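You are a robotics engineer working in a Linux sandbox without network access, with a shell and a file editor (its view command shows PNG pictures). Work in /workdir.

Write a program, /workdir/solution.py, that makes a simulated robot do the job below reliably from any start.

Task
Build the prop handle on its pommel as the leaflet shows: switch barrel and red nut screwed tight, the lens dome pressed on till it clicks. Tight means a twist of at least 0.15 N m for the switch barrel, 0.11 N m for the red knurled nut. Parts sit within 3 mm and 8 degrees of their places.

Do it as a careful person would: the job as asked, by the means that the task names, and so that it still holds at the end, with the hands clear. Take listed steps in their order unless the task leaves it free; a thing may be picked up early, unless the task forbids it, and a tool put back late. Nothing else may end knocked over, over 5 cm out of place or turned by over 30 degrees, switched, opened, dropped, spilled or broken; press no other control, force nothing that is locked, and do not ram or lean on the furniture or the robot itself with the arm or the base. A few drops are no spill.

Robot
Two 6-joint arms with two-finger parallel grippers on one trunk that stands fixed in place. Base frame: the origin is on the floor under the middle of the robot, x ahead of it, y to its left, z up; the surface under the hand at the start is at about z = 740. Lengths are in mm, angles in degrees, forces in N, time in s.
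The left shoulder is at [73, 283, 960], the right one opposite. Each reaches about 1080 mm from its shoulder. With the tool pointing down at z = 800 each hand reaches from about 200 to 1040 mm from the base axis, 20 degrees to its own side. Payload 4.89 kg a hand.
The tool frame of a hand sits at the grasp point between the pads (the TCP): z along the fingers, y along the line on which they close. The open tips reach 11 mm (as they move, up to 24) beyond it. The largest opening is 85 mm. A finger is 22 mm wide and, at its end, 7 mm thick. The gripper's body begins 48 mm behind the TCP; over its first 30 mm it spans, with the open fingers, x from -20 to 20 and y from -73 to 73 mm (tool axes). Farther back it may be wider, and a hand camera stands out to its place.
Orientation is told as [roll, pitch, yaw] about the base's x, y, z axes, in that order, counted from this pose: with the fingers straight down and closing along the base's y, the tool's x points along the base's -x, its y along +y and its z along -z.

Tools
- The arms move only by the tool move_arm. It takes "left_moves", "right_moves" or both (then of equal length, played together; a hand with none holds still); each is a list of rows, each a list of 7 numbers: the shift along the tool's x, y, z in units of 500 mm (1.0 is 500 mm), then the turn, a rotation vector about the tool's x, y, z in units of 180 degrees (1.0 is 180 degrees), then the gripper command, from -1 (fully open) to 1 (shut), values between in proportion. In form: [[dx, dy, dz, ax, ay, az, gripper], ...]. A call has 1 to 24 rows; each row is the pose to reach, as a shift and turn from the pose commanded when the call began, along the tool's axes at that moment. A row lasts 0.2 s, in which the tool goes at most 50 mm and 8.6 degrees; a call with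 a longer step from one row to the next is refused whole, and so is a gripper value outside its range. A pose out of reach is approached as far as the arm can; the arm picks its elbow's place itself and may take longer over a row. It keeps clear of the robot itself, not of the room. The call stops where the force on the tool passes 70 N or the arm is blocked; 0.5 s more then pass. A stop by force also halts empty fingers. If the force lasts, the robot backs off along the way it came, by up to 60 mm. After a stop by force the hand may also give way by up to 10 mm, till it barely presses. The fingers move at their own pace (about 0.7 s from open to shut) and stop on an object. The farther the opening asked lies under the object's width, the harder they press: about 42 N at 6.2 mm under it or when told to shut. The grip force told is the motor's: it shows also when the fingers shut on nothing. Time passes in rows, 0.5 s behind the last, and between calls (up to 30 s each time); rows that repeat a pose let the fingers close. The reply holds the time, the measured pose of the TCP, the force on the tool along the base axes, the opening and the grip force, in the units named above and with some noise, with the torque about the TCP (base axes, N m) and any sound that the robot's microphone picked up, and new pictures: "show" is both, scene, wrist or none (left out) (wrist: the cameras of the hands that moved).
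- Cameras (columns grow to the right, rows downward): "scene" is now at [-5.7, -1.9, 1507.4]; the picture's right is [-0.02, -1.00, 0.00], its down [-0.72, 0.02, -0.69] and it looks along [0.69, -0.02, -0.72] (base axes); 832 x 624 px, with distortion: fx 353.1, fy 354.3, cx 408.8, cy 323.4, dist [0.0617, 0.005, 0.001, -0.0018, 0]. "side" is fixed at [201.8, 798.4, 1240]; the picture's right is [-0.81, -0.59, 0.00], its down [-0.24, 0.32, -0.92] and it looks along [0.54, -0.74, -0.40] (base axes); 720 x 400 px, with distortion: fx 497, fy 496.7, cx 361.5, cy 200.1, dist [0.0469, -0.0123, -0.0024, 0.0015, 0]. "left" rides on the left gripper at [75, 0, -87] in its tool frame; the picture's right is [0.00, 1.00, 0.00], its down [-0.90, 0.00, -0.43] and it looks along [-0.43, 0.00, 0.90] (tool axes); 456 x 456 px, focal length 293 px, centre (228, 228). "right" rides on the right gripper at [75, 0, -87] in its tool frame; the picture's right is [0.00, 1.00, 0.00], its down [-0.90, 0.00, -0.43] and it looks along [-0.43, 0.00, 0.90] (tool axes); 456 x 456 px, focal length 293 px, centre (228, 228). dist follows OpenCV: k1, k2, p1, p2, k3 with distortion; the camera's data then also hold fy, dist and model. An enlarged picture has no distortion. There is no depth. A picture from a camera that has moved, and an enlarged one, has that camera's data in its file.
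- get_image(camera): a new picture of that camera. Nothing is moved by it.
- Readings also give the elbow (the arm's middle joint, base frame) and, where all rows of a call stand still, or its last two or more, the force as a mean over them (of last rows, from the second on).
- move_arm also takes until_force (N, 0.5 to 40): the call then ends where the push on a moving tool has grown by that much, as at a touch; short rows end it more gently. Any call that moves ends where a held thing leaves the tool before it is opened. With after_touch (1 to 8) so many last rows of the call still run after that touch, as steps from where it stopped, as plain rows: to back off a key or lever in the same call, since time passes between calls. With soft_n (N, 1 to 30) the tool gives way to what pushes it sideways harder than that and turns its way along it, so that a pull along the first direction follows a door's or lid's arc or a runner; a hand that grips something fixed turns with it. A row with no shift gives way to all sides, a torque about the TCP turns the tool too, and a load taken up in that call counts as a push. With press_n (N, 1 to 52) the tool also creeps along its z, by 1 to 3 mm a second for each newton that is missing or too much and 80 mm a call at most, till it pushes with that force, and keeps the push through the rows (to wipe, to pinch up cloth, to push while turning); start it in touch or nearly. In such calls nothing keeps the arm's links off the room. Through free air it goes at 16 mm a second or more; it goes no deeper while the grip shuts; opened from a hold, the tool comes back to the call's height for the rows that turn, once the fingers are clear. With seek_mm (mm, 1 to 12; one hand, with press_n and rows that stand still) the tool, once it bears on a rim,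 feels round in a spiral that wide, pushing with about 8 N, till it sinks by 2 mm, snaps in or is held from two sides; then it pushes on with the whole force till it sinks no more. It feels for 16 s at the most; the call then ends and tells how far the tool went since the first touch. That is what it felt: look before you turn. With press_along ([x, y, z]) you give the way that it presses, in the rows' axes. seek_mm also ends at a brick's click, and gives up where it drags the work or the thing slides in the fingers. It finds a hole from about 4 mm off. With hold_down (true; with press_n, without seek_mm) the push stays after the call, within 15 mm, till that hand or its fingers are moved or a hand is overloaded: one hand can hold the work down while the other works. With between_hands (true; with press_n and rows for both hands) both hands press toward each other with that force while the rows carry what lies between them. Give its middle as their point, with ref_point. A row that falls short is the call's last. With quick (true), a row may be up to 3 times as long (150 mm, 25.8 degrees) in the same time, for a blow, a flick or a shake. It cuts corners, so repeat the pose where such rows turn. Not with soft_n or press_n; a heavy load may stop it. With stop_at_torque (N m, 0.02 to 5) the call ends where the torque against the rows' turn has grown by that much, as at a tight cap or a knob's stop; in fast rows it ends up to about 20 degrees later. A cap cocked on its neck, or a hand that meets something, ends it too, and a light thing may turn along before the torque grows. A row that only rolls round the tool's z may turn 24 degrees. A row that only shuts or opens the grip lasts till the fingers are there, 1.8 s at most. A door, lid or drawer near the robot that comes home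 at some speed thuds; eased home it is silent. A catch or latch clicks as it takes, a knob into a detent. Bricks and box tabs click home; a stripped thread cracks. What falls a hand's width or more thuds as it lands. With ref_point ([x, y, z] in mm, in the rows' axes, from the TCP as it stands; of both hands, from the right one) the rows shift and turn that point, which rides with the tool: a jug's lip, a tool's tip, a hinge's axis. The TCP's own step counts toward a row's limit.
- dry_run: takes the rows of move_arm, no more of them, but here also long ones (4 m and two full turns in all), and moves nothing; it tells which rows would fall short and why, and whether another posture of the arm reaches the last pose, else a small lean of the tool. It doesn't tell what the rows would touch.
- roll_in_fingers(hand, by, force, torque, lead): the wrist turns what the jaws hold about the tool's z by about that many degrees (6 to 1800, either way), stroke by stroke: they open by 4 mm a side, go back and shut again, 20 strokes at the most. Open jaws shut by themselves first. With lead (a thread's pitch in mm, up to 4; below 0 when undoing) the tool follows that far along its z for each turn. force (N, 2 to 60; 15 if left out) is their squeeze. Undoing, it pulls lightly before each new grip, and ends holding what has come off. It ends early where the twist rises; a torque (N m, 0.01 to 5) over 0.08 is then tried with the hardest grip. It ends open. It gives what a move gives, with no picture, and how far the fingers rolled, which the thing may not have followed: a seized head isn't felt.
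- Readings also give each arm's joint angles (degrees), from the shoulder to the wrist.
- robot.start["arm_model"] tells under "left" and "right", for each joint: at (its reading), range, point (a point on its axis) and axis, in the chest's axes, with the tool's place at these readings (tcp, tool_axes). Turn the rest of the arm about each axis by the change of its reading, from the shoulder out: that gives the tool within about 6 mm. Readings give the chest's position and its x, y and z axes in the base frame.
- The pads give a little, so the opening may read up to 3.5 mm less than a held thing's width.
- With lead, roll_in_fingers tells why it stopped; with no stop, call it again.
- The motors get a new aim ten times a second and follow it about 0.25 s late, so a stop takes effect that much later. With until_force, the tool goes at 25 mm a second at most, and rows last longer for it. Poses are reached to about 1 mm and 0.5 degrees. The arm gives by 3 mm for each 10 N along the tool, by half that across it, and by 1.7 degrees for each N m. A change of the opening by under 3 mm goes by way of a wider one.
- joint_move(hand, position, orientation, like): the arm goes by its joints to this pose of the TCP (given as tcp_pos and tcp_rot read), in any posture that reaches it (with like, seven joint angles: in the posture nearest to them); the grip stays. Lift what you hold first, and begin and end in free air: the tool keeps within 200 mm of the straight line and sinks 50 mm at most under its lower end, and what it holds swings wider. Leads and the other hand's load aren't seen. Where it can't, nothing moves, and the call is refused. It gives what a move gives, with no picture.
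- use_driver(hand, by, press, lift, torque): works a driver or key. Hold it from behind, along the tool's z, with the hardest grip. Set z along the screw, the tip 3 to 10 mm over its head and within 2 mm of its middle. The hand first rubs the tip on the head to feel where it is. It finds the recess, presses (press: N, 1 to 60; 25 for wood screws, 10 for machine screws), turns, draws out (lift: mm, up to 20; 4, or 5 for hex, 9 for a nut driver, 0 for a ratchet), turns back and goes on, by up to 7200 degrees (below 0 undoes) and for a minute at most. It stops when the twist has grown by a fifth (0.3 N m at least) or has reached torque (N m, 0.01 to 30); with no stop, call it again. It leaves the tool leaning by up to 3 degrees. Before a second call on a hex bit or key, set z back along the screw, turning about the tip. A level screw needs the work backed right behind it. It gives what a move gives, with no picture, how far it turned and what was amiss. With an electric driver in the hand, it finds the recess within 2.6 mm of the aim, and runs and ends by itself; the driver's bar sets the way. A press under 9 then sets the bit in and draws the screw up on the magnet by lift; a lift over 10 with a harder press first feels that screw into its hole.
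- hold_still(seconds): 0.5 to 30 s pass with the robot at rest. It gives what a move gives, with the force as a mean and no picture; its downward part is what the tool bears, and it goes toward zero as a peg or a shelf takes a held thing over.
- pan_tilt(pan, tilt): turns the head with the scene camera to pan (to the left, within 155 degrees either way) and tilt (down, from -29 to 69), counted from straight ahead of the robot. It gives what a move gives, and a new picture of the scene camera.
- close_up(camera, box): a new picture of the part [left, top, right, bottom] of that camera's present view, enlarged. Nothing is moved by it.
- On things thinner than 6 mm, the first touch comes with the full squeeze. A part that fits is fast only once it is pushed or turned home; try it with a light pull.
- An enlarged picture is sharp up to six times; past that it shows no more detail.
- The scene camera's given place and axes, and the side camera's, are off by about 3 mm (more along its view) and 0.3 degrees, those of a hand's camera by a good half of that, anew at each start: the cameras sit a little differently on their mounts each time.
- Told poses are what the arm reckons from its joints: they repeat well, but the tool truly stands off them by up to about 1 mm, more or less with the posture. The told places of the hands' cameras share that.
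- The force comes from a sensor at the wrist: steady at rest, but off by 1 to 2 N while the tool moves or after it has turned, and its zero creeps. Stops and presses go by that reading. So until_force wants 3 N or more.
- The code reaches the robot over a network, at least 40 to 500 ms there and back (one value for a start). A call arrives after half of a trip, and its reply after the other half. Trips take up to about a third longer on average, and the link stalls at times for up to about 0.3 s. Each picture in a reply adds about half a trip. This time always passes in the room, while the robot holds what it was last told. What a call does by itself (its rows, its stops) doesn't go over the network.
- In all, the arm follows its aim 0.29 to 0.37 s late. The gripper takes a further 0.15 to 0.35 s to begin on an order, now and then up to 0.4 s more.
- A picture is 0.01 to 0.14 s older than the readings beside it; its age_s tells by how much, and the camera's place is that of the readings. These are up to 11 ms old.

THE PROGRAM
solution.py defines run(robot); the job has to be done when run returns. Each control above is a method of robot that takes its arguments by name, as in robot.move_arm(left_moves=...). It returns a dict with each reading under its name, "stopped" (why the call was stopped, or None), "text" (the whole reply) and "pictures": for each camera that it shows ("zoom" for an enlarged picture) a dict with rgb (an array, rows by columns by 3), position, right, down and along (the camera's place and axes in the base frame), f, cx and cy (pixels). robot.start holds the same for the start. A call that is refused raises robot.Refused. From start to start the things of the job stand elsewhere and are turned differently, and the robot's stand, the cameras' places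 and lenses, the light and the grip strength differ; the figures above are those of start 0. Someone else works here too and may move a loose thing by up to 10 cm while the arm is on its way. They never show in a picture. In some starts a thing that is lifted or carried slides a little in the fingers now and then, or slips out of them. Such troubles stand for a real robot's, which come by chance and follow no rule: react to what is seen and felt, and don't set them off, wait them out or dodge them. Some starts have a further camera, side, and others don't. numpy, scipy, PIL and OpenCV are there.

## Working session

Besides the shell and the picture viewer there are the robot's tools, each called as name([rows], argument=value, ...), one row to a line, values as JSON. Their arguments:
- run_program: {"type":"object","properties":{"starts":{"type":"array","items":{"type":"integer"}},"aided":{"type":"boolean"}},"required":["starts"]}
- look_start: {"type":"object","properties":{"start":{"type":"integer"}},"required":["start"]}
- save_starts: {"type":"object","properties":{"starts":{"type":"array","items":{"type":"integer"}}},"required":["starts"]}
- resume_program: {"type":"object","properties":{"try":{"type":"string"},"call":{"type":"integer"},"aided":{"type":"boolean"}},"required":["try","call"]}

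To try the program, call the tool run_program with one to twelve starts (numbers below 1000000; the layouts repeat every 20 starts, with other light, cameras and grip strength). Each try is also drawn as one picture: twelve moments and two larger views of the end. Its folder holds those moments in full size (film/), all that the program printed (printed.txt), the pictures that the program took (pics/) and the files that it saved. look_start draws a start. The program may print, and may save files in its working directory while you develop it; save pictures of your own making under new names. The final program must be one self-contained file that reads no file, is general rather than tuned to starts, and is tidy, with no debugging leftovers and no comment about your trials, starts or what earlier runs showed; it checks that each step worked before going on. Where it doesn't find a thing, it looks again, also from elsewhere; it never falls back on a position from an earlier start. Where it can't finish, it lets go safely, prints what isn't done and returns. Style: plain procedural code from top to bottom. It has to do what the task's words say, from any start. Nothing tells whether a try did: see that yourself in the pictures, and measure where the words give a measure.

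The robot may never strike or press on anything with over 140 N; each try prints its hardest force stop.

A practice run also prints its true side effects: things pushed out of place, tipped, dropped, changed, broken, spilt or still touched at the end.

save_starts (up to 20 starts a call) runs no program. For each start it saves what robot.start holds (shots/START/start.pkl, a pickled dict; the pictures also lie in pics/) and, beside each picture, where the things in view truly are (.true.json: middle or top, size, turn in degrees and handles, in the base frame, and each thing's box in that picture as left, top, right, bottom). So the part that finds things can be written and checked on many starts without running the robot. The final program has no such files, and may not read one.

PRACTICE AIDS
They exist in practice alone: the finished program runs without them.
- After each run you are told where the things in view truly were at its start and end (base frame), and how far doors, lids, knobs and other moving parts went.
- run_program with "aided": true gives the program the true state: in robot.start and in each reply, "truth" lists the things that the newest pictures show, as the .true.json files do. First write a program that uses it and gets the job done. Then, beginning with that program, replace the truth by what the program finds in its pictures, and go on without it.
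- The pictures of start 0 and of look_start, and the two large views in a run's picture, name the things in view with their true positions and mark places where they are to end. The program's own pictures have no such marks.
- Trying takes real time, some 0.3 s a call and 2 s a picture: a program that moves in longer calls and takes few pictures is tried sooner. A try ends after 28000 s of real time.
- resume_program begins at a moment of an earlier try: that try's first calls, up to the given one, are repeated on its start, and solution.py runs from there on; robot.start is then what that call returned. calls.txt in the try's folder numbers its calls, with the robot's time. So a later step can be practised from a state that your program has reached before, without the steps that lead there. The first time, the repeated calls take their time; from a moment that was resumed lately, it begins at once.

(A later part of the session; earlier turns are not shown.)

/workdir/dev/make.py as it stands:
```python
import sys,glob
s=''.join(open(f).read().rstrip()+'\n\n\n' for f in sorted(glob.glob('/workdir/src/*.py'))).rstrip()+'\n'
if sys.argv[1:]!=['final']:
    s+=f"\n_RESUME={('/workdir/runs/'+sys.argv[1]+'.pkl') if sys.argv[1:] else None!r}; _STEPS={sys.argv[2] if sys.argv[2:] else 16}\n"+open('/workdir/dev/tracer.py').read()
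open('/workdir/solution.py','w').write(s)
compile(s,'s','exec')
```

View /workdir/runs/012_start2/film.png

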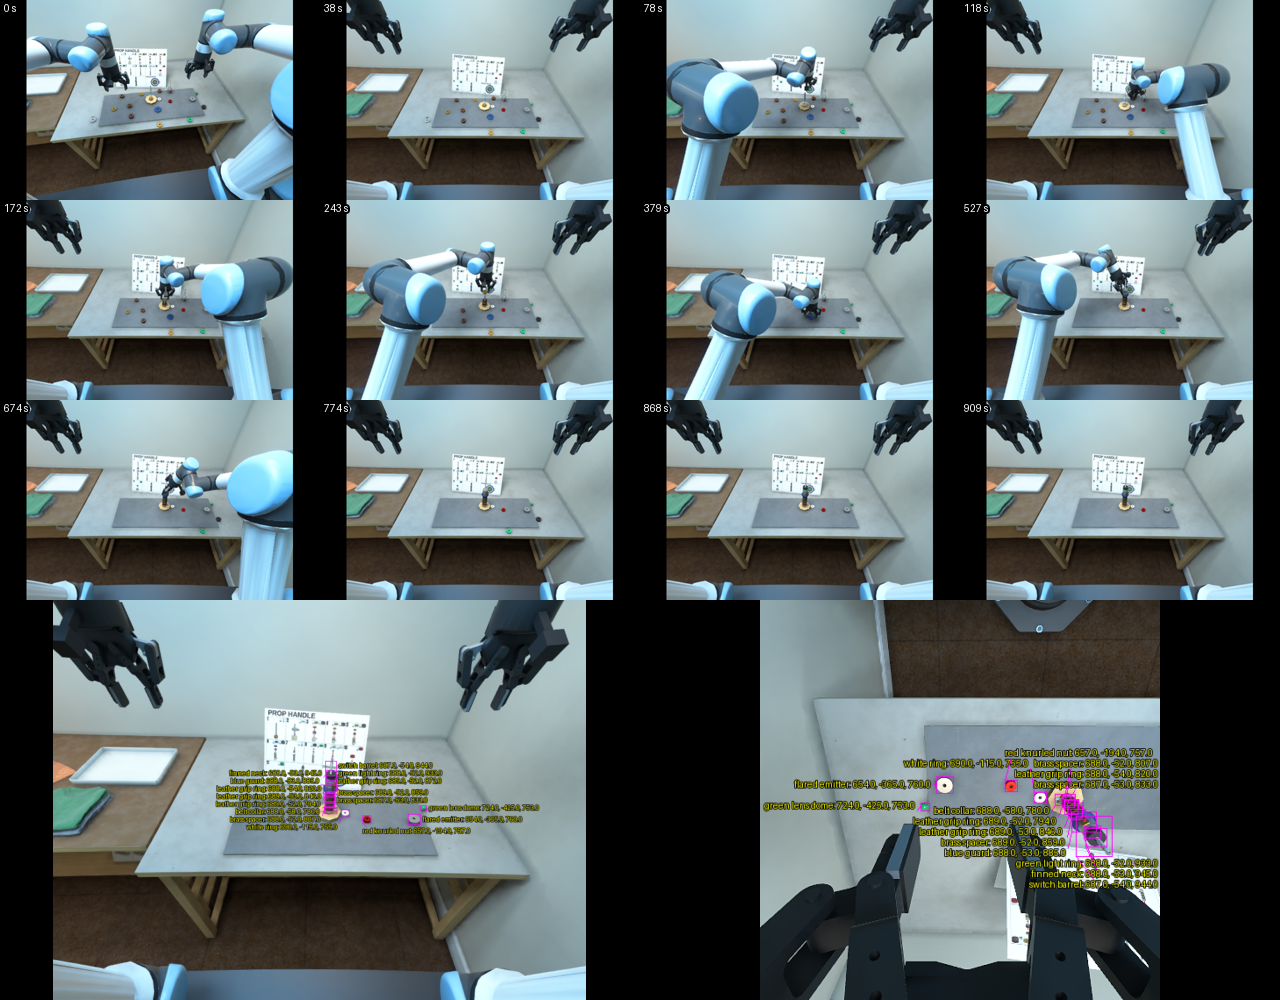

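```bash
cd /workdir && wc -l src/*.py dev/make.py dev/tracer.py && cat src/a_base.py src/c_motion.py
```

```text
  260 src/a_base.py
  283 src/b_vision.py
  291 src/c_motion.py
  169 src/d_look.py
  211 src/e_handle.py
  146 src/f_fasten.py
   63 src/g_run.py
    6 dev/make.py
   85 dev/tracer.py
 1514 total
"""Builds the prop handle on its pommel, by sight and by feel.

Lengths are in mm and angles in degrees. Poses are 4 x 4 matrices in the base frame. A part's
frame sits in the middle of its body, with z along its bore and x towards its lug or switch.
"""
from functools import partial
from itertools import product

import cv2
import numpy as np
from numpy.lib.stride_tricks import sliding_window_view
from numpy.linalg import det, inv, norm
from scipy.sparse.csgraph import dijkstra
from scipy.spatial.transform import Rotation

COLLAR, LEATHER, BRASS, GUARD = "belt collar", "leather grip ring", "brass spacer", "blue guard"
BARREL, GREEN, NECK, WHITE = "switch barrel", "green light ring", "finned neck", "white ring"
EMITTER, NUT, DOME = "flared emitter", "red knurled nut", "lens dome"
ORDER = [COLLAR, LEATHER, BRASS, LEATHER, BRASS, LEATHER, BRASS, LEATHER, GUARD,
         BARREL, GREEN, NECK, WHITE, EMITTER, NUT, DOME]

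# band: the heights between which the fingers hold the part; tint: its colour over its brightness.
PARTS = {
    COLLAR: dict(radius=17.75, height=10, bevel=(0.55, 0.8), band=(-5, 5), tint=(1, 1, 1)),
    LEATHER: dict(radius=16.5, height=18, bevel=(0.8, 1.2), band=(-7, 9), tint=(1.45, 0.85, 0.7)),
    BRASS: dict(radius=17.5, height=8, bevel=(0.55, 0.8), band=(-4, 4), tint=(1.5, 1.07, 0.43)),
    GUARD: dict(radius=25, height=8, bevel=(1.5, 1.6), band=(-4, 3.5), tint=(0.4, 0.8, 1.8)),
    BARREL: dict(radius=17.75, height=40, bevel=(0.95, 0.95), band=(24, 91), tint=(1, 1, 1)),
    GREEN: dict(radius=17, height=9, bevel=(0.55, 0.8), band=(-4.5, 4.5), tint=(0.35, 1.7, 0.95)),
    NECK: dict(radius=17, height=14, bevel=(0.1, 0.1), band=(-7, 7), tint=(1, 1, 1)),
    WHITE: dict(radius=14.5, height=8, bevel=(0.6, 0.7), band=(-4, 4), tint=(1, 1, 1)),
    EMITTER: dict(radius=21, height=18, bevel=(0.55, 1), band=(-1.5, 9), tint=(1, 1, 1)),
    NUT: dict(radius=14.25, height=12, bevel=(0.45, 0.9), band=(-6, 6), tint=(2.4, 0.3, 0.3)),
    DOME: dict(radius=10.5, height=17, bevel=(0, 0), band=(-8.5, -1), tint=(0.35, 1.7, 0.95)),
}
FACING = {COLLAR: -90, BARREL: 180}     # where the leaflet's view from above has the lug and the switch
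LEAD_IN = {BARREL: 6, NUT: 15, DOME: 8}  # how far these slide over the rod's tip before they bear on it
TURNS = {BARREL: 3, NUT: 6}
TIGHT = 0.21                            # N m, safely over what the barrel and the nut need
PITCH = 1.25
ROD_RADIUS = 3.95
BARREL_TIP = 91                         # the tip of the barrel's own rod, in the barrel's frame

TABLE_HEIGHT = 740

# Heights over the table, and the board's outline round the holder.
BOARD_TOP, HOLDER_TOP, POMMEL_TOP, ROD_TIP = 11, 29.4, 35, 159.2
BOARD_X, BOARD_Y = (-180, 98), 360
TABLE_X, TABLE_Y = (-238, 500), 627
LEAFLET_WIDTH, LEAFLET_HEIGHT, LEAFLET_LEAN = 422, 302, 26.8

X, Y, Z = np.eye(3)
DOWN = np.diag([-1.0, 1.0, -1.0])
SIDE = {"left": 1, "right": -1}
OPEN, SHUT = 85, 0

rig = {}        # the robot, its last readings, and what is known of its hands and cameras
world = {}      # what has been seen on the table, and what has been built
rng = np.random.default_rng(0)


# ---------------------------------------------------------------- geometry

def unit(v):
    v = np.asarray(v, float)
    return v / np.maximum(norm(v, axis=-1, keepdims=True), 1e-12)


def turn(vector):
    return Rotation.from_rotvec(np.radians(vector)).as_matrix()


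def about(axis, angles):
    return turn(np.multiply.outer(angles, axis))


def frame(position=(0, 0, 0), axes=np.eye(3)):
    shape = np.broadcast_shapes(np.shape(position)[:-1], np.shape(axes)[:-2])
    pose = np.zeros(shape + (4, 4))
    pose[..., :3, :3], pose[..., :3, 3], pose[..., 3, 3] = axes, position, 1
    return pose


def place(pose):
    return pose[..., :3, 3]


def apply(pose, points):
    offset = place(pose) if pose.ndim == 2 else place(pose)[..., None, :]
    return np.asarray(points, float) @ np.swapaxes(pose[..., :3, :3], -1, -2) + offset


def raised(pose, height):
    return frame(np.multiply.outer(height, Z)) @ pose


def swung(pose, centre, angles):
    """The pose turned about the vertical through a point."""
    return frame(centre, about(Z, angles)) @ frame(-centre) @ pose


def wrap(angle):
    return (angle + 180) % 360 - 180


def yaw(pose):
    return np.degrees(np.arctan2(pose[..., 1, 0], pose[..., 0, 0]))


def tilt(pose):
    return np.degrees(np.arccos(np.clip(pose[..., 2, 2], -1, 1)))


def angle_between(a, b):
    trace = (a[..., :3, :3] * b[..., :3, :3]).sum((-1, -2))
    return np.degrees(np.arccos(np.clip((trace - 1) / 2, -1, 1)))


def upright(pose):
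    return frame(place(pose), about(Z, yaw(pose)))


def box(pose, low, high):
    """A solid: the way into its frame, its half sizes and the rounding of its upright edges."""
    return inv(pose @ frame(np.add(low, high) / 2)), np.subtract(high, low) / 2, 0


def cylinder(pose, radius, low, high):
    return box(pose, (-radius, -radius, low), (radius, radius, high))[:2] + (radius,)


def distance(points, solids):
    """Signed distance from each point to the nearest solid."""
    flat = np.reshape(points, (-1, 3)).T.astype(np.float32)
    nearest = np.full(flat.shape[1], 1e4, np.float32)
    for inward, half, rounding in solids:
        inward = inward.astype(np.float32)
        x, y, z = np.abs(inward[:3, :3] @ flat + inward[:3, 3:]) - half[:, None].astype(np.float32)
        side = corner_distance(x + rounding, y + rounding) - rounding
        nearest = np.minimum(nearest, corner_distance(side, z))
    return nearest.reshape(np.shape(points)[:-1])


def corner_distance(a, b):
    return np.sqrt(np.maximum(a, 0) ** 2 + np.maximum(b, 0) ** 2) + np.minimum(np.maximum(a, b), 0)


# ---------------------------------------------------------------- shapes
# An outline is an array of rows [point, direction] along the edges that show from a viewpoint.

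def arc(radius, height, step, start=-np.pi, end=np.pi, x=0):
    count = round(radius * (end - start) / step)
    a = start + (np.arange(count) + 0.5) * (end - start) / max(count, 1)
    c, s = np.cos(a), np.sin(a)
    return np.stack([x + radius * c, radius * s, height + 0 * a, -s, c, 0 * a], 1)


def lines(corners, step):
    corners, edges = np.asarray(corners, float), []
    for a, b in zip(corners, corners[1:]):
        count = round(norm(b - a) / step)
        s = (np.arange(count)[:, None] + 0.5) / max(count, 1)
        edges.append(np.hstack([a + s * (b - a), unit(b - a) + 0 * s]))
    return np.vstack(edges)


def lathe(profile, eye, step, crease=0.4):
    """Outline of a convex turned body, from its (radius, height) profile going upward."""
    r, h = np.array([(0, profile[0][1]), *profile, (0, profile[-1][1])], float).T
    out, up, towards = np.diff(h), -np.diff(r), np.arctan2(eye[1], eye[0])
    limit = (out * r[:-1] - up * (eye[2] - h[:-1])) / np.maximum(out * np.hypot(*eye[:2]), 1e-9)
    shown = np.arccos(np.clip(limit, -1, 1))
    sharp = np.abs(np.diff(np.arctan2(up, out))) > crease
    edges = []
    for k in range(1, len(r) - 1):
        least, most = sorted(shown[k - 1:k + 1])
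        for a, b in [(-most, most)] if sharp[k - 1] else [(least, most), (-most, -least)]:
            edges.append(arc(r[k], h[k], step, towards + a, towards + b))
    for k, sign in product(np.flatnonzero(np.abs(limit) < 1), (1, -1)):
        a = towards + sign * shown[k]
        edges.append(lines([(r[j] * np.cos(a), r[j] * np.sin(a), h[j]) for j in (k, k + 1)], step))
    return np.vstack(edges)


def body_profile(kind):
    radius, top, (inset, drop) = PARTS[kind]["radius"], PARTS[kind]["height"] / 2, PARTS[kind]["bevel"]
    if kind == DOME:
        return [(radius, -top), (radius, -0.7), (10.2, 1.9), (8.05, 6.05), (4.9, 7.8), (0.5, top)]
    foot = [(13.55, -top), (radius, 0)] if kind == EMITTER else [(radius - inset, -top), (radius, drop - top)]
    return foot + [(radius, top - drop), (radius - inset, top)]


def rod_outline(eye, step=0.4, low=-9, tip=0):
    edges = lathe([(ROD_RADIUS, low), (ROD_RADIUS, tip - 2.15), (3.05, tip)], eye, step)
    return edges[edges[:, 2] > low]


def marker_outline(kind, eye, step=0.6):
    """The collar's lug or the barrel's switch."""
    if kind == COLLAR:
        z = 2.8 * np.sign(eye[2])
        rim = lines([(17, 6.75, z), (30.5, 6.75, z), (30.5, -6.75, z), (17, -6.75, z)], step)
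        return np.vstack([rim, arc(3.6, z, step, x=24.25)])
    plate = [(21, s * 7.85, z) for s, z in ((1, 15.6), (1, -10.6), (-1, -10.6), (-1, 15.6), (1, 15.6))]
    return np.vstack([lines(plate, step), arc(4.5, 22.2, step, x=2.5)[:, [2, 1, 0, 5, 4, 3]]])


def part_outline(kind, eye, step=1.2, marker=False):
    radius, top, face = PARTS[kind]["radius"], PARTS[kind]["height"] / 2, np.sign(eye[2])
    towards = np.arctan2(eye[1], eye[0])
    edges = [lathe(body_profile(kind), eye, step, crease=1 if kind == DOME else 0.4)]
    if face < 0 or kind not in (BARREL, DOME):
        mouth, bore = (5.1, 4.3) if kind in (BARREL, NUT, DOME) else (5.35, 4.5)
        edges += [arc(mouth, face * top, 0.6 * step), arc(bore, face * (top - 0.85), 0.6 * step)]
    if kind in (BARREL, DOME):
        edges.append(arc(radius, -0.7 if kind == DOME else -4.5, step, towards - 1.3, towards + 1.3))
    standing_out = [marker_outline(kind, eye)] if marker else []
    if kind == BARREL:
        standing_out += [rod_outline(eye, step, top, BARREL_TIP), arc(3.05, BARREL_TIP, 0.3 * step)]
    for extra in standing_out:
        sight = extra[:, :3] + np.geomspace(1, 60, 14)[:, None, None] * unit(eye - extra[:, :3])
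        edges.append(extra[distance(sight, [cylinder(frame(), radius - 1, 1 - top, top - 1)]).min(0) > 0])
    return np.vstack(edges)


def board_outline(eye):
    near, far = BOARD_X
    octagon = about(Z, np.arange(0, 361, 45)) @ (45, 0, HOLDER_TOP)
    top = [(x, s * BOARD_Y, BOARD_TOP) for x, s in ((near, 1), (far, 1), (far, -1), (near, -1), (near, 1))]
    return np.vstack([lines(octagon, 1), lines(top, 5), lines([(near, BOARD_Y, 0), (near, -BOARD_Y, 0)], 5)])


def leaflet_corners():
    top = about(Y, LEAFLET_LEAN) @ Z * LEAFLET_HEIGHT
    half = Y * LEAFLET_WIDTH / 2
    return np.array([top - half, -half, half, top + half])


def hull(kind):
    """Points that span the round surface of a part."""
    rims = body_profile(kind) + [(ROD_RADIUS, BARREL_TIP)] * (kind == BARREL)
    return np.vstack([arc(r, h, r * np.pi / 8)[:, :3] for r, h in rims])


def width(kind):
    """How wide a part is between the fingers; the barrel is carried by its rod."""
    return 2 * (ROD_RADIUS if kind == BARREL else PARTS[kind]["radius"])


def part_solids(kind, pose, margin=0):
    top = PARTS[kind]["height"] / 2 + margin
    solids = [cylinder(pose, PARTS[kind]["radius"] + margin, -top, top)]
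    if kind == COLLAR:
        solids.append(box(pose, np.subtract((0, -6.75, -3), margin), np.add((30.5, 6.75, 3), margin)))
    if kind == BARREL:
        solids.append(box(pose, np.subtract((0, -8, -11), margin), np.add((22.5, 8, 16), margin)))
        solids.append(cylinder(pose, ROD_RADIUS + 2 * margin, 0, BARREL_TIP + margin))
    return solids


# ---------------------------------------------------------------- arms and clearance

def posture(hand, poses):
    """Where the arm's joints lie for tool poses, its wrist angles, and whether it gets there."""
    shoulder = np.array([60, 420 * SIDE[hand], 960])
    fingers = poses[..., :3, 2]
    wrist = place(poses) - 242 * fingers
    x, y, _ = np.moveaxis(wrist - shoulder, -1, 0)
    heading = np.arctan2(y, x) + SIDE[hand] * np.arcsin(134 / np.maximum(np.hypot(x, y), 135))
    ahead = np.stack([np.cos(heading), np.sin(heading), 0 * heading], -1)
    left = np.cross(Z, ahead)
    link = unit(np.cross(fingers, left))
    knuckle = wrist - 100 * link
    forearm_end = knuckle + 134 * SIDE[hand] * left
    span = norm(forearm_end - shoulder, axis=-1, keepdims=True)
    towards = unit(forearm_end - shoulder)
    along = (span ** 2 + 425 ** 2 - 392 ** 2) / (2 * span)
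    elbow = shoulder + along * towards + np.sqrt(np.maximum(425 ** 2 - along ** 2, 0)) * np.cross(towards, left)
    pitch = np.arctan2(link[..., 2], (link * ahead).sum(-1))
    swing = np.arcsin(np.clip((fingers * left).sum(-1), -1, 1))
    roll = np.arctan2((link * poses[..., :3, 1]).sum(-1), -(link * poses[..., :3, 0]).sum(-1))
    angles = np.degrees(np.stack([heading, pitch, swing, roll], -1))
    reached = (span[..., 0] < 809) & ((towards * ahead).sum(-1) * span[..., 0] > 150) & (span[..., 0] > 230)
    reached &= (np.abs(angles) < (80, 110, 68, 170)).all(-1)
    return dict(joints=(place(poses) - 135 * fingers, wrist, knuckle, forearm_end, elbow),
                angles=angles, reached=reached)


def fingertip(gap):
    """How far the fingertips reach beyond the TCP at an opening."""
    return np.sqrt(57.15 ** 2 - (gap / 2 - 5) ** 2) - 32.55


def hand_spheres(narrow, wide):
    """Rows [x, y, z, radius] in the tool frame that cover the hand as it moves between two openings."""
    tip, across = fingertip(narrow), np.linspace(-11, 11, 5)
    half = [*product(across, (narrow / 2, wide / 2 + 7), [tip], [0]),
            *product((-8, 0, 8), [wide / 2 + 4], tip - np.array([4, 12, 21, 30]), [3.5]),
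            *product((-9, 9), (wide / 2 + 11, wide / 2 + 22), [tip - 48], [11]),
            *product((-10, 10), (7, 24, 44, 62), [-57], [10]),
            (0, 16, -76, 25), (0, 48, -76, 25), (0, 20, -102, 38)]
    return np.vstack([half, np.multiply(half, (1, -1, 1, 1)), (81, 0, -100, 26), (52, 0, -112, 18)])


def arm_spheres(joints):
    """Centres and radii of spheres that cover the arm from the hand to the elbow."""
    links = zip(joints, joints[1:], (3, 2, 2, 6), (44, 64, 64, 62), (64, 64, 64, 62))
    spheres = [(a + s * (b - a), first + s * s * (last - first))
               for a, b, count, first, last in links for s in np.arange(count) / count]
    return np.stack([centre for centre, _ in spheres], -2), np.array([radius for _, radius in spheres])


def obstacles(hand, margin=1.0, without=None):
    """Everything that a hand has to keep off, grown by how unsure its place is."""
    board, tip = world["board"], rod_tip()
    solids = [box(board, (-2000, -2000, -500), (2000, 2000, 1.2)),
              box(board, (BOARD_X[0] - margin, -BOARD_Y - margin, -500),
                  (BOARD_X[1] + margin, BOARD_Y + margin, BOARD_TOP + 1.2)),
              cylinder(board, 45 + 2 * margin, 0, HOLDER_TOP + 2),
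              cylinder(frame(tip), ROD_RADIUS + 2, board[2, 3] - tip[2], 2),
              box(board, (-2000, TABLE_Y + 40, 0), (2000, 2000, 2000)),
              box(board, (-2000, -2000, 0), (2000, -TABLE_Y - 40, 2000))]
    if "leaflet" in world:
        slope, half = world["leaflet"] @ frame(axes=about(Y, LEAFLET_LEAN)), LEAFLET_WIDTH / 2 + 8 * margin
        solids.append(box(slope, (-8 * margin, -half, -20), (300, half, LEAFLET_HEIGHT + 10)))
    for kind, pose in world["built"]:
        solids += part_solids(kind, pose, 0.3) if pose is not without else []
    for part in world["loose"]:
        solids += part_solids(part["kind"], part["pose"], 4 * margin) if part["pose"] is not without else []
    parked = parking(other(hand))
    centres, radii = arm_spheres(posture(other(hand), parked)["joints"])
    solids += [cylinder(frame(centre), radius, -radius, radius) for centre, radius in zip(centres[1::2], radii[1::2])]
    return solids + [cylinder(parked, 100, -130, 30)]


def clearance(hand, poses, spheres, solids):
    """The room between the arm and the solids at each tool pose; far below zero where the pose is out of reach."""
    arm = posture(hand, poses)
    reached = arm["reached"]
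    centres, radii = arm_spheres([joint[reached] for joint in arm["joints"]])
    centres = np.concatenate([apply(poses[reached], spheres[:, :3]), centres], -2)
    room = np.full(reached.shape, -100.0)
    room[reached] = (distance(centres, solids) - np.append(spheres[:, 3], radii)).min(-1)
    return room


def effort(hand, poses):
    """How far the hand has to go to each pose, and how awkward the arm is there."""
    angles, now = posture(hand, poses)["angles"], tool(hand)
    heading, pitch, swing, roll = angles.T
    journey = norm(angles - posture(hand, now)["angles"], axis=1) / 80 + norm(place(poses - now), axis=1) / 900
    return journey + (heading / 45) ** 2 + (np.hypot(pitch, swing) / 45) ** 4 + (roll / 130) ** 2


# ---------------------------------------------------------------- moving

def other(hand):
    return "left" if hand == "right" else "right"


def reading(hand, name):
    return np.array(rig["reply"][f"{hand}_{name}"], float)


def tool(hand):
    axes = Rotation.from_euler("xyz", reading(hand, "tcp_rot"), degrees=True).as_matrix() @ DOWN
    return frame(reading(hand, "tcp_pos"), axes)


def wrist_roll(hand, poses):
    return posture(hand, poses)["angles"][..., 3]


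def way(hand, start, goal, step=45, swivel=8):
    """Poses along a straight line, with the wrist turning the way that stays inside its range."""
    first, last = posture(hand, np.array([start, goal]))["angles"]
    count = max(1, int(np.ceil(norm(place(goal - start)) / step)))
    while True:
        share = np.linspace(0, 1, count + 1)[:, None]
        angles = first + share * (last - first)
        axes = Rotation.from_euler("ZYX", angles[:, :3] * (1, -1, 1), degrees=True).as_matrix()
        poses = frame(place(start) + share * place(goal - start), axes @ DOWN @ about(Z, angles[:, 3]))
        widest = angle_between(poses[1:], poses[:-1]).max()
        if widest <= swivel:
            return poses[1:]
        count = int(np.ceil(count * widest / swivel))


def play(hand, poses, **options):
    """Takes the tool through the poses, one to a row. True unless it was stopped."""
    start = tool(hand)
    for first in range(0, len(poses), 24):
        batch = np.array(poses[first:first + 24])
        steps = inv(start) @ batch
        grip = np.full(len(steps), 1 - 2 * rig["gap"][hand] / OPEN)
        rows = np.column_stack([place(steps) / 500, Rotation.from_matrix(steps[:, :3, :3]).as_rotvec() / np.pi, grip])
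        rig["reply"] = rig["robot"].move_arm(**{f"{hand}_moves": rows.round(9).tolist()}, **options)
        if rig["reply"]["stopped"]:
            return False
        start = batch[-1]
    return True


def move(hand, goal, step=45):
    """A straight move through free air that ends at rest."""
    if not play(hand, [*way(hand, tool(hand), goal, step), goal]):
        raise RuntimeError(f"the {hand} arm was stopped: {rig['reply']['stopped']}")
    if norm(place(tool(hand) - goal)) > 6 or angle_between(tool(hand), goal) > 3:
        raise RuntimeError(f"the {hand} arm fell short")


def set_fingers(hand, gap):
    if gap != rig["gap"][hand]:
        rig["gap"][hand] = gap
        play(hand, [tool(hand)] * 2)


def feel(hand, goal, step=4, force=6):
    """A slow straight move that ends at a touch. Returns how far short of the goal it ended."""
    for _ in range(4):
        start = tool(hand)
        if play(hand, way(hand, start, goal, step), until_force=force):
            return 0
        if norm(place(tool(hand) - start)) < 1.5:
            break
        step = min(step, 1.5)
    return norm(place(goal - tool(hand)))


def parking(hand):
    return frame((480, 320 * SIDE[hand], 1290), DOWN)


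def route(hand, goal):
    """The stops on a short way to a pose that keeps the arm and its load clear of everything."""
    start, solids = tool(hand), obstacles(hand)
    gap = reading(hand, "finger_gap")
    spheres = hand_spheres(gap, gap)
    if hand in rig["held"]:
        kind, grip, _ = rig["held"][hand]
        spheres = np.vstack([spheres, (*place(grip), 30 if kind in FACING else PARTS[kind]["radius"] + 3)])
    stops = [start, goal, parking(hand)]
    heights = max(start[2, 3], goal[2, 3]), rod_tip()[2] + 60, rod_tip()[2] + 150
    for end, height, limit in product((start, goal), heights, (np.inf, rod_tip()[0] - 130)):
        stops.append(frame((min(end[0, 3], limit), end[1, 3], height), end[:3, :3]))
    stops = np.array(stops)
    angles = posture(hand, stops)["angles"][:, 1:]
    cost = 5 + np.hypot(norm(place(stops[:, None] - stops), axis=2) / 45, norm(angles[:, None] - angles, axis=2) / 8)
    tightest = {}
    while True:
        before, order = dijkstra(cost, indices=1, return_predecessors=True)[1], [0]
        while order[-1] != 1:
            order.append(before[order[-1]])
        legs = list(zip(order, order[1:]))
        if all(leg in tightest for leg in legs):
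            break
        for a, b in set(legs) - set(tightest):
            room = clearance(hand, way(hand, stops[a], stops[b], 12, 4), spheres, solids)
            tightest[a, b] = room.min()
            cost[b, a] += np.sum(np.maximum(20 - room, 0) ** 2) / 10 + 1000 * np.sum(room < 0)
    if min(tightest[leg] for leg in legs) < min(0, clearance(hand, stops[:2], spheres, solids).min() - 1):
        raise RuntimeError(f"the {hand} arm has no free way")
    return stops[order[1:]]


def travel(hand, goal):
    """Brings a hand to a pose from anywhere, once the other one is out of the way."""
    park(other(hand))
    for stop in route(hand, goal):
        move(hand, stop)


def park(hand):
    if norm(place(tool(hand) - parking(hand))) > 15:
        for stop in route(hand, parking(hand)):
            move(hand, stop)


# ---------------------------------------------------------------- cameras

CAMERA_MOUNT = frame((75, 0, -87.5), about(Y, -25.5) @ about(Z, 90))


def told_camera(picture):
    axes = np.column_stack([picture["right"], picture["down"], picture["along"]])
    return frame(picture["position"], Rotation.from_matrix(axes).as_matrix())


def open_fingers_outline(eye):
    strokes = [[(-11, 42.6, -25.2), (-11, 42.6, 7.8)], [(-8, 42.6, 10.8), (7, 42.6, 10.8)],
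               [(11, 49, 6.8), (11, 49, -24.2)], [(11, 43.9, 6.8), (11, 43.9, -24.2)],
               [(11, 43.6, 7.1), (11, 48.5, 7.1)], [(-11, 43.1, -26.25), (-11, 46.1, -26.25)],
               [(11, 44.5, -26.55), (11, 48.5, -26.55)], [(9.3, 9, -48), (9.3, 14, -48)]]
    steps = (1.2, 0.7, 1.2, 1.2, 0.4, 0.4, 0.4, 0.4)
    finger = np.vstack([lines(stroke, step) for stroke, step in zip(strokes, steps)])
    return np.vstack([finger, finger * (1, -1, 1, 1, -1, 1)])


def calibrate(hand):
    """Finds how a hand's camera really sits on it, from how it sees the open fingers."""
    picture = rig["robot"].get_image(camera=hand)["pictures"][hand]
    view = make_view(picture["rgb"], CAMERA_MOUNT, picture["f"], (picture["cx"], picture["cy"]))
    fingers, score = fit(open_fingers_outline, [view], frame(), (1.5, 1.5, 2, 0.2, 0.2, 0.2))
    if score > rig["lens"].get(hand, {}).get("score", -1):
        mount = inv(fingers) @ CAMERA_MOUNT if score > 0.5 else CAMERA_MOUNT
        rig["lens"][hand] = dict(camera=mount, f=view["f"], centre=view["centre"], score=score)


def hand_view(hand, points, margin):
    """An enlarged picture from a hand's camera that takes in these points, with a margin in mm."""
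    lens, local = rig["lens"][hand], apply(inv(tool(hand)), np.reshape(points, (-1, 3)))
    size, pixels = 2 * lens["centre"] + 1, project(lens, local)
    margin *= lens["f"] / max(apply(inv(lens["camera"]), local)[:, 2].mean(), 1)
    half = min(np.ptp(pixels, axis=0).max() / 2 + margin, size.min() / 2)
    middle = np.clip((pixels.min(0) + pixels.max(0)) / 2, half, size - half)
    window = np.append(middle - half, middle + half).tolist()
    picture = rig["robot"].close_up(camera=hand, box=window)["pictures"]["zoom"]
    steady = frame(place(tool(hand)), (told_camera(picture) @ inv(CAMERA_MOUNT))[:3, :3])
    return make_view(picture["rgb"], steady @ lens["camera"], picture["f"], (picture["cx"], picture["cy"]))


def scene_pixels(picture, points):
    """Where points lie in a plain picture of the scene camera, with its distortion."""
    points = apply(inv(told_camera(picture)), points)
    lens = np.array([[picture["f"], 0, picture["cx"]], [0, picture.get("fy", picture["f"]), picture["cy"]], [0, 0, 1]])
    distortion = np.array(picture.get("dist", np.zeros(5)), float)
    pixels = cv2.projectPoints(points.reshape(-1, 3), np.zeros(3), np.zeros(3), lens, distortion)[0]
    return pixels.reshape(points.shape[:-1] + (2,))


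def scene_view(picture, points):
    """One enlarged view of the scene camera that takes in all these points, joined from close-ups."""
    size = np.array(picture["rgb"].shape[1::-1])
    pixels = np.clip(scene_pixels(picture, points), 0, size)
    (left, top), (right, bottom) = pixels.min(0), pixels.max(0)
    width = min((bottom - top) * size[0] / size[1], right - left)
    tiles = [rig["robot"].close_up(camera="scene", box=np.array([x, top, x + width, bottom]).tolist())
             for x in np.linspace(left, right - width, int((right - left - width) / (0.95 * width) + 1.99))]
    tiles = [tile["pictures"]["zoom"] for tile in tiles]
    f = np.mean([tile["f"] for tile in tiles])
    corners = np.array([(np.multiply(k, tile["rgb"].shape[1::-1]) - (tile["cx"], tile["cy"])) * f / tile["f"]
                        for tile in tiles for k in (0, 1)])
    columns, rows = np.ptp(corners, axis=0).astype(int).tolist()
    rgb = np.zeros((rows, columns, 3), np.uint8)
    for tile, corner in zip(tiles, corners[::2] - corners.min(0)):
        scale = f / tile["f"]
        warp = np.column_stack([scale * np.eye(2), corner + (scale - 1) / 2])
        cv2.warpAffine(tile["rgb"], warp, (columns, rows), rgb, cv2.INTER_LINEAR, cv2.BORDER_TRANSPARENT)
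    return make_view(rgb, told_camera(tiles[0]), f, -corners.min(0))
```

```bash
cd /workdir && cat src/e_handle.py
```

```text
# ---------------------------------------------------------------- planning grasps

LOOKOUT = frame((-14, 0, -58))      # from a grasp back to where the hand looks at the part
SPARE_GAP = 16                      # how much wider than a part the fingers open


def holds(kind):
    """Tool poses in a part's frame that pinch it across its middle, and how awkward each is."""
    low, high = PARTS[kind]["band"]
    half, tip = min((high - low) / 2, 18), fingertip(width(kind))
    lean, middle, aside, depth = np.array(list(product(
        range(-120, 121, 12), {low + half, high - half}, range(-9, 10, 3), np.linspace(half - 1.5, -0.5, 4)))).T
    poses = raised(frame(axes=about(Y, lean) @ DOWN), middle) @ frame(np.outer(aside, X) + np.outer(depth - tip, Z))
    x, _, z = apply(inv(poses), np.outer(np.linspace(low, high, 50), Z)).T
    overlap = (high - low) * ((np.abs(x) < 10.5) & (z < tip) & (z > tip - 36)).mean(0)
    cost = np.abs(lean) / (25 if kind == BARREL else 12) + (aside / 6) ** 2 + (8 / np.maximum(overlap, 1)) ** 2
    spins = [spin for spin in range(0, 360, 10) if kind != COLLAR or abs(wrap(2 * spin)) <= 40]
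    poses = frame(axes=about(Z, spins))[:, None] @ poses[overlap > 2.8]
    return poses.reshape(-1, 4, 4), np.tile(cost[overlap > 2.8], len(spins))


def grasps(part, poses, cost, margin):
    """Yields the hands and tool poses that can take a loose part, the best first."""
    kind = part["kind"]
    spheres, own = hand_spheres(width(kind), width(kind) + SPARE_GAP), part_solids(kind, part["pose"], -0.6)
    hands = [hand for hand in SIDE if part["pose"][1, 3] * SIDE[hand] > -220]
    cost = {hand: cost + effort(hand, poses) + world["setbacks"] * rng.random(len(cost)) for hand in hands}
    limits = np.sort(np.concatenate([*cost.values()]))[::400]
    for low, high in zip(limits, [*limits[1:], np.inf]):
        found = []
        for hand in hands:
            batch = np.flatnonzero((cost[hand] >= low) & (cost[hand] < high))
            both = np.array([poses[batch], poses[batch] @ LOOKOUT])
            free = clearance(hand, both, spheres, obstacles(hand, margin, part["pose"]) + own).min(0) > 0
            room = clearance(hand, both[:, free], spheres, obstacles(hand, 3, part["pose"])).min(0)
            found += [(cost[hand][k] - min(r, 0) / 4, hand, k) for k, r in zip(batch[free], room)]
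        for _, hand, k in sorted(found):
            yield hand, poses[k]


def rod_places(kind):
    """The poses that a part may have as it sits just on the rod's tip."""
    yaws = [FACING[kind]] if kind in FACING else np.arange(0, 360, 10)
    return frame(rod_tip() + (PARTS[kind]["height"] / 2 - LEAD_IN.get(kind, 10)) * Z, about(Z, yaws))


def spare_places(kind, without=None):
    """Upright poses just over a free place on the board that both hands reach."""
    grid = np.array(list(product(range(-145, 0, 20), range(-240, 241, 20), [BOARD_TOP + 4])))
    points, solids = apply(world["board"], grid), [cylinder(world["board"], 60, 0, ROD_TIP)]
    for part in world["loose"]:
        solids += part_solids(part["kind"], part["pose"]) if part["pose"] is not without else []
    cost = norm(grid[:, :2] - (-130, 0), axis=1) / 12 - np.minimum(distance(points, solids), 65)
    return frame(points[cost.argmin()] + PARTS[kind]["height"] / 2 * Z, about(Z, np.arange(0, 360, 10)))


def beside(kind, grip):
    """Where the rod's tip has to be, in the tool frame, to show clear of the held part."""
    return 10, PARTS[kind]["radius"] + 12, max(apply(grip, hull(kind))[:, 2].max(), 25) + 20


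def plan_release(hand, kind, grip, places):
    """The handiest tool pose that brings a held part to one of these places; None if there is none."""
    poses = places @ inv(grip)
    on_rod = norm(place(places[0]) - rod_tip()) < 30
    passed = [poses, raised(poses, 30 if on_rod else 50)]
    passed += list(viewpoints(poses[:, :3, :3], beside(kind, grip))) if on_rod else []
    spheres = hand_spheres(width(kind), width(kind) + SPARE_GAP)
    poses = poses[clearance(hand, np.array(passed), spheres, obstacles(hand, 2)).min(0) > 0]
    return poses[effort(hand, poses).argmin()] if len(poses) else None


def plan_grasp(part):
    """A hand and a tool pose to take a part with, and whether it can go on the rod when held so; or None."""
    kind = part["kind"]
    poses, cost = holds(kind)
    from_above = (tilt(poses) > 179) & (norm(place(poses)[:, :2], axis=1) < 1) & (np.abs(yaw(poses)) < 35)
    for worst, direct, margin in product((4, 10, np.inf), (True, False), (1, 0.3)):
        usable = (cost < worst) & (from_above & (tilt(part["pose"]) < 25) if direct and kind == BARREL else True)
        if not usable.any() or part.get("stood") and not direct:
            continue
        places, refused = rod_places(kind) if direct else spare_places(kind, part["pose"]), set()
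        for hand, goal in grasps(part, part["pose"] @ poses[usable], cost[usable], margin):
            grip = inv(goal) @ part["pose"]
            alike = hand, *grip[:3, 0 if kind in FACING and direct else 2:].round(1).flat
            if alike not in refused and plan_release(hand, kind, grip, places) is not None:
                return hand, goal, direct
            refused.add(alike)
    return None


# ---------------------------------------------------------------- picking and placing

def approach(part):
    """Brings a hand up to a part, and looks at it until the planned grasp fits what is seen."""
    sure = False
    for looks in range(7):
        plan = plan_grasp(part)
        if not plan and looks > 1:
            break
        hand, lookout = (plan[0], plan[1] @ LOOKOUT) if plan else vantage(place(part["pose"]), 130 + 40 * looks)
        set_fingers(hand, width(part["kind"]) + SPARE_GAP)
        there = norm(place(tool(hand) - lookout)) < 12 and angle_between(tool(hand), lookout) < 16
        if not (sure and there):
            travel(hand, lookout)
        if plan and sure and (there or looks > 3):
            return plan
        sure = look_at(hand, part)
    raise RuntimeError(f"neither hand can take the {part['kind']}")


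def take_hold(hand, goal, size, gap=SHUT):
    """Goes in along the fingers and shuts them on something of this size."""
    opening, ready = rig["gap"][hand], goal @ frame(-40 * Z)
    move(hand, ready, 20)
    if feel(hand, goal) < 2.5:
        set_fingers(hand, gap)
        if holding(hand, size):
            return
    set_fingers(hand, opening)
    move(hand, ready, 15)
    raise RuntimeError(f"the {hand} hand missed its hold")


def pick(part):
    hand, goal, direct = approach(part)
    take_hold(hand, goal, width(part["kind"]))
    grip = inv(tool(hand)) @ part["pose"]
    rig["held"][hand] = part["kind"], frame(place(grip) * (1, 0, 1), grip[:3, :3]), goal
    forget(part)
    move(hand, raised(goal, 45), 15)
    return hand, direct


def put_down(hand, goal):
    """Lowers the held part until it touches at about this tool pose, and lets go."""
    kind, grip, _ = rig["held"][hand]
    travel(hand, raised(goal, 45))
    if not feel(hand, raised(goal, 4)):
        feel(hand, raised(goal, -7), 1.5, 4)
    world["loose"].append(dict(kind=kind, pose=tool(hand) @ grip, score=2))
    let_go(hand)
    move(hand, tool(hand) @ frame(-45 * Z), 15)


def let_go(hand):
    set_fingers(hand, width(rig["held"].pop(hand)[0]) + SPARE_GAP)


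def fetch(kind):
    """Picks a part up so that it can go on the rod. One that lies awkwardly is first stood on a free place."""
    while True:
        hand, direct = pick(locate(kind))
        if direct:
            return hand
        goal = plan_release(hand, kind, look_in_hand(hand), spare_places(kind))
        if goal is None:
            raise RuntimeError(f"there is no room to stand the {kind}")
        put_down(hand, goal)
        world["loose"][-1]["stood"] = True


def line_up(hand):
    """Holds the part just over the rod. Returns the tool pose at which its bore meets the tip."""
    kind, grip, _ = rig["held"][hand]
    goal = plan_release(hand, kind, grip, rod_places(kind))
    if goal is None:
        raise RuntimeError(f"the {kind} cannot go on the rod as it is held")
    tip = sight(hand, rod_outline, frame(rod_tip()), goal[:3, :3], beside(kind, grip))
    grip = look_in_hand(hand)
    facing = about(Z, FACING.get(kind, yaw(goal @ grip)))
    mouth = frame(tip + PARTS[kind]["height"] / 2 * Z, facing) @ inv(grip)
    rise = mouth[2, 3] + 12 - tool(hand)[2, 3]
    if rise > 0:
        move(hand, raised(tool(hand), rise))
    move(hand, raised(mouth, 9), 15)
    move(hand, raised(mouth, 4), 3)
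    return mouth


def enter_built(kind):
    seat = np.append(place(world["board"])[:2], stack_top() + PARTS[kind]["height"] / 2)
    world["built"].append((kind, frame(seat, about(Z, FACING.get(kind, 0)))))
    world["loose"] = [part for part in world["loose"] if part["kind"] in still_loose()]


def thread_on(hand):
    """Feels the held part onto the rod, lowers it as far as the hand can go, and lets go."""
    kind = rig["held"][hand][0]
    for attempt in range(3):
        mouth = line_up(hand)
        feel(hand, raised(mouth, -3 - LEAD_IN.get(kind, 7)), 1.5, 5)
        for seek in ({}, dict(seek_mm=3))[:attempt + 1]:
            if mouth[2, 3] - tool(hand)[2, 3] < 4:
                play(hand, [tool(hand)] * 4, press_n=8, **seek)
        if mouth[2, 3] - tool(hand)[2, 3] >= 4:
            break
        move(hand, raised(mouth, 25), 10)
    else:
        raise RuntimeError(f"the {kind} does not go on the rod")
    if kind == BARREL:
        start_thread(hand)
    elif kind not in LEAD_IN:
        lower = raised(mouth, -np.arange(10, rod_tip()[2] - stack_top() - 1))
        room = clearance(hand, lower, hand_spheres(width(kind), width(kind) + SPARE_GAP), obstacles(hand))
        feel(hand, lower[np.cumprod(room[1:] > 1.5).sum()], 5, 8)
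    enter_built(kind)
    let_go(hand)
    move(hand, raised(tool(hand), rod_tip()[2] + 45 - tool(hand)[2, 3]), 25)
```

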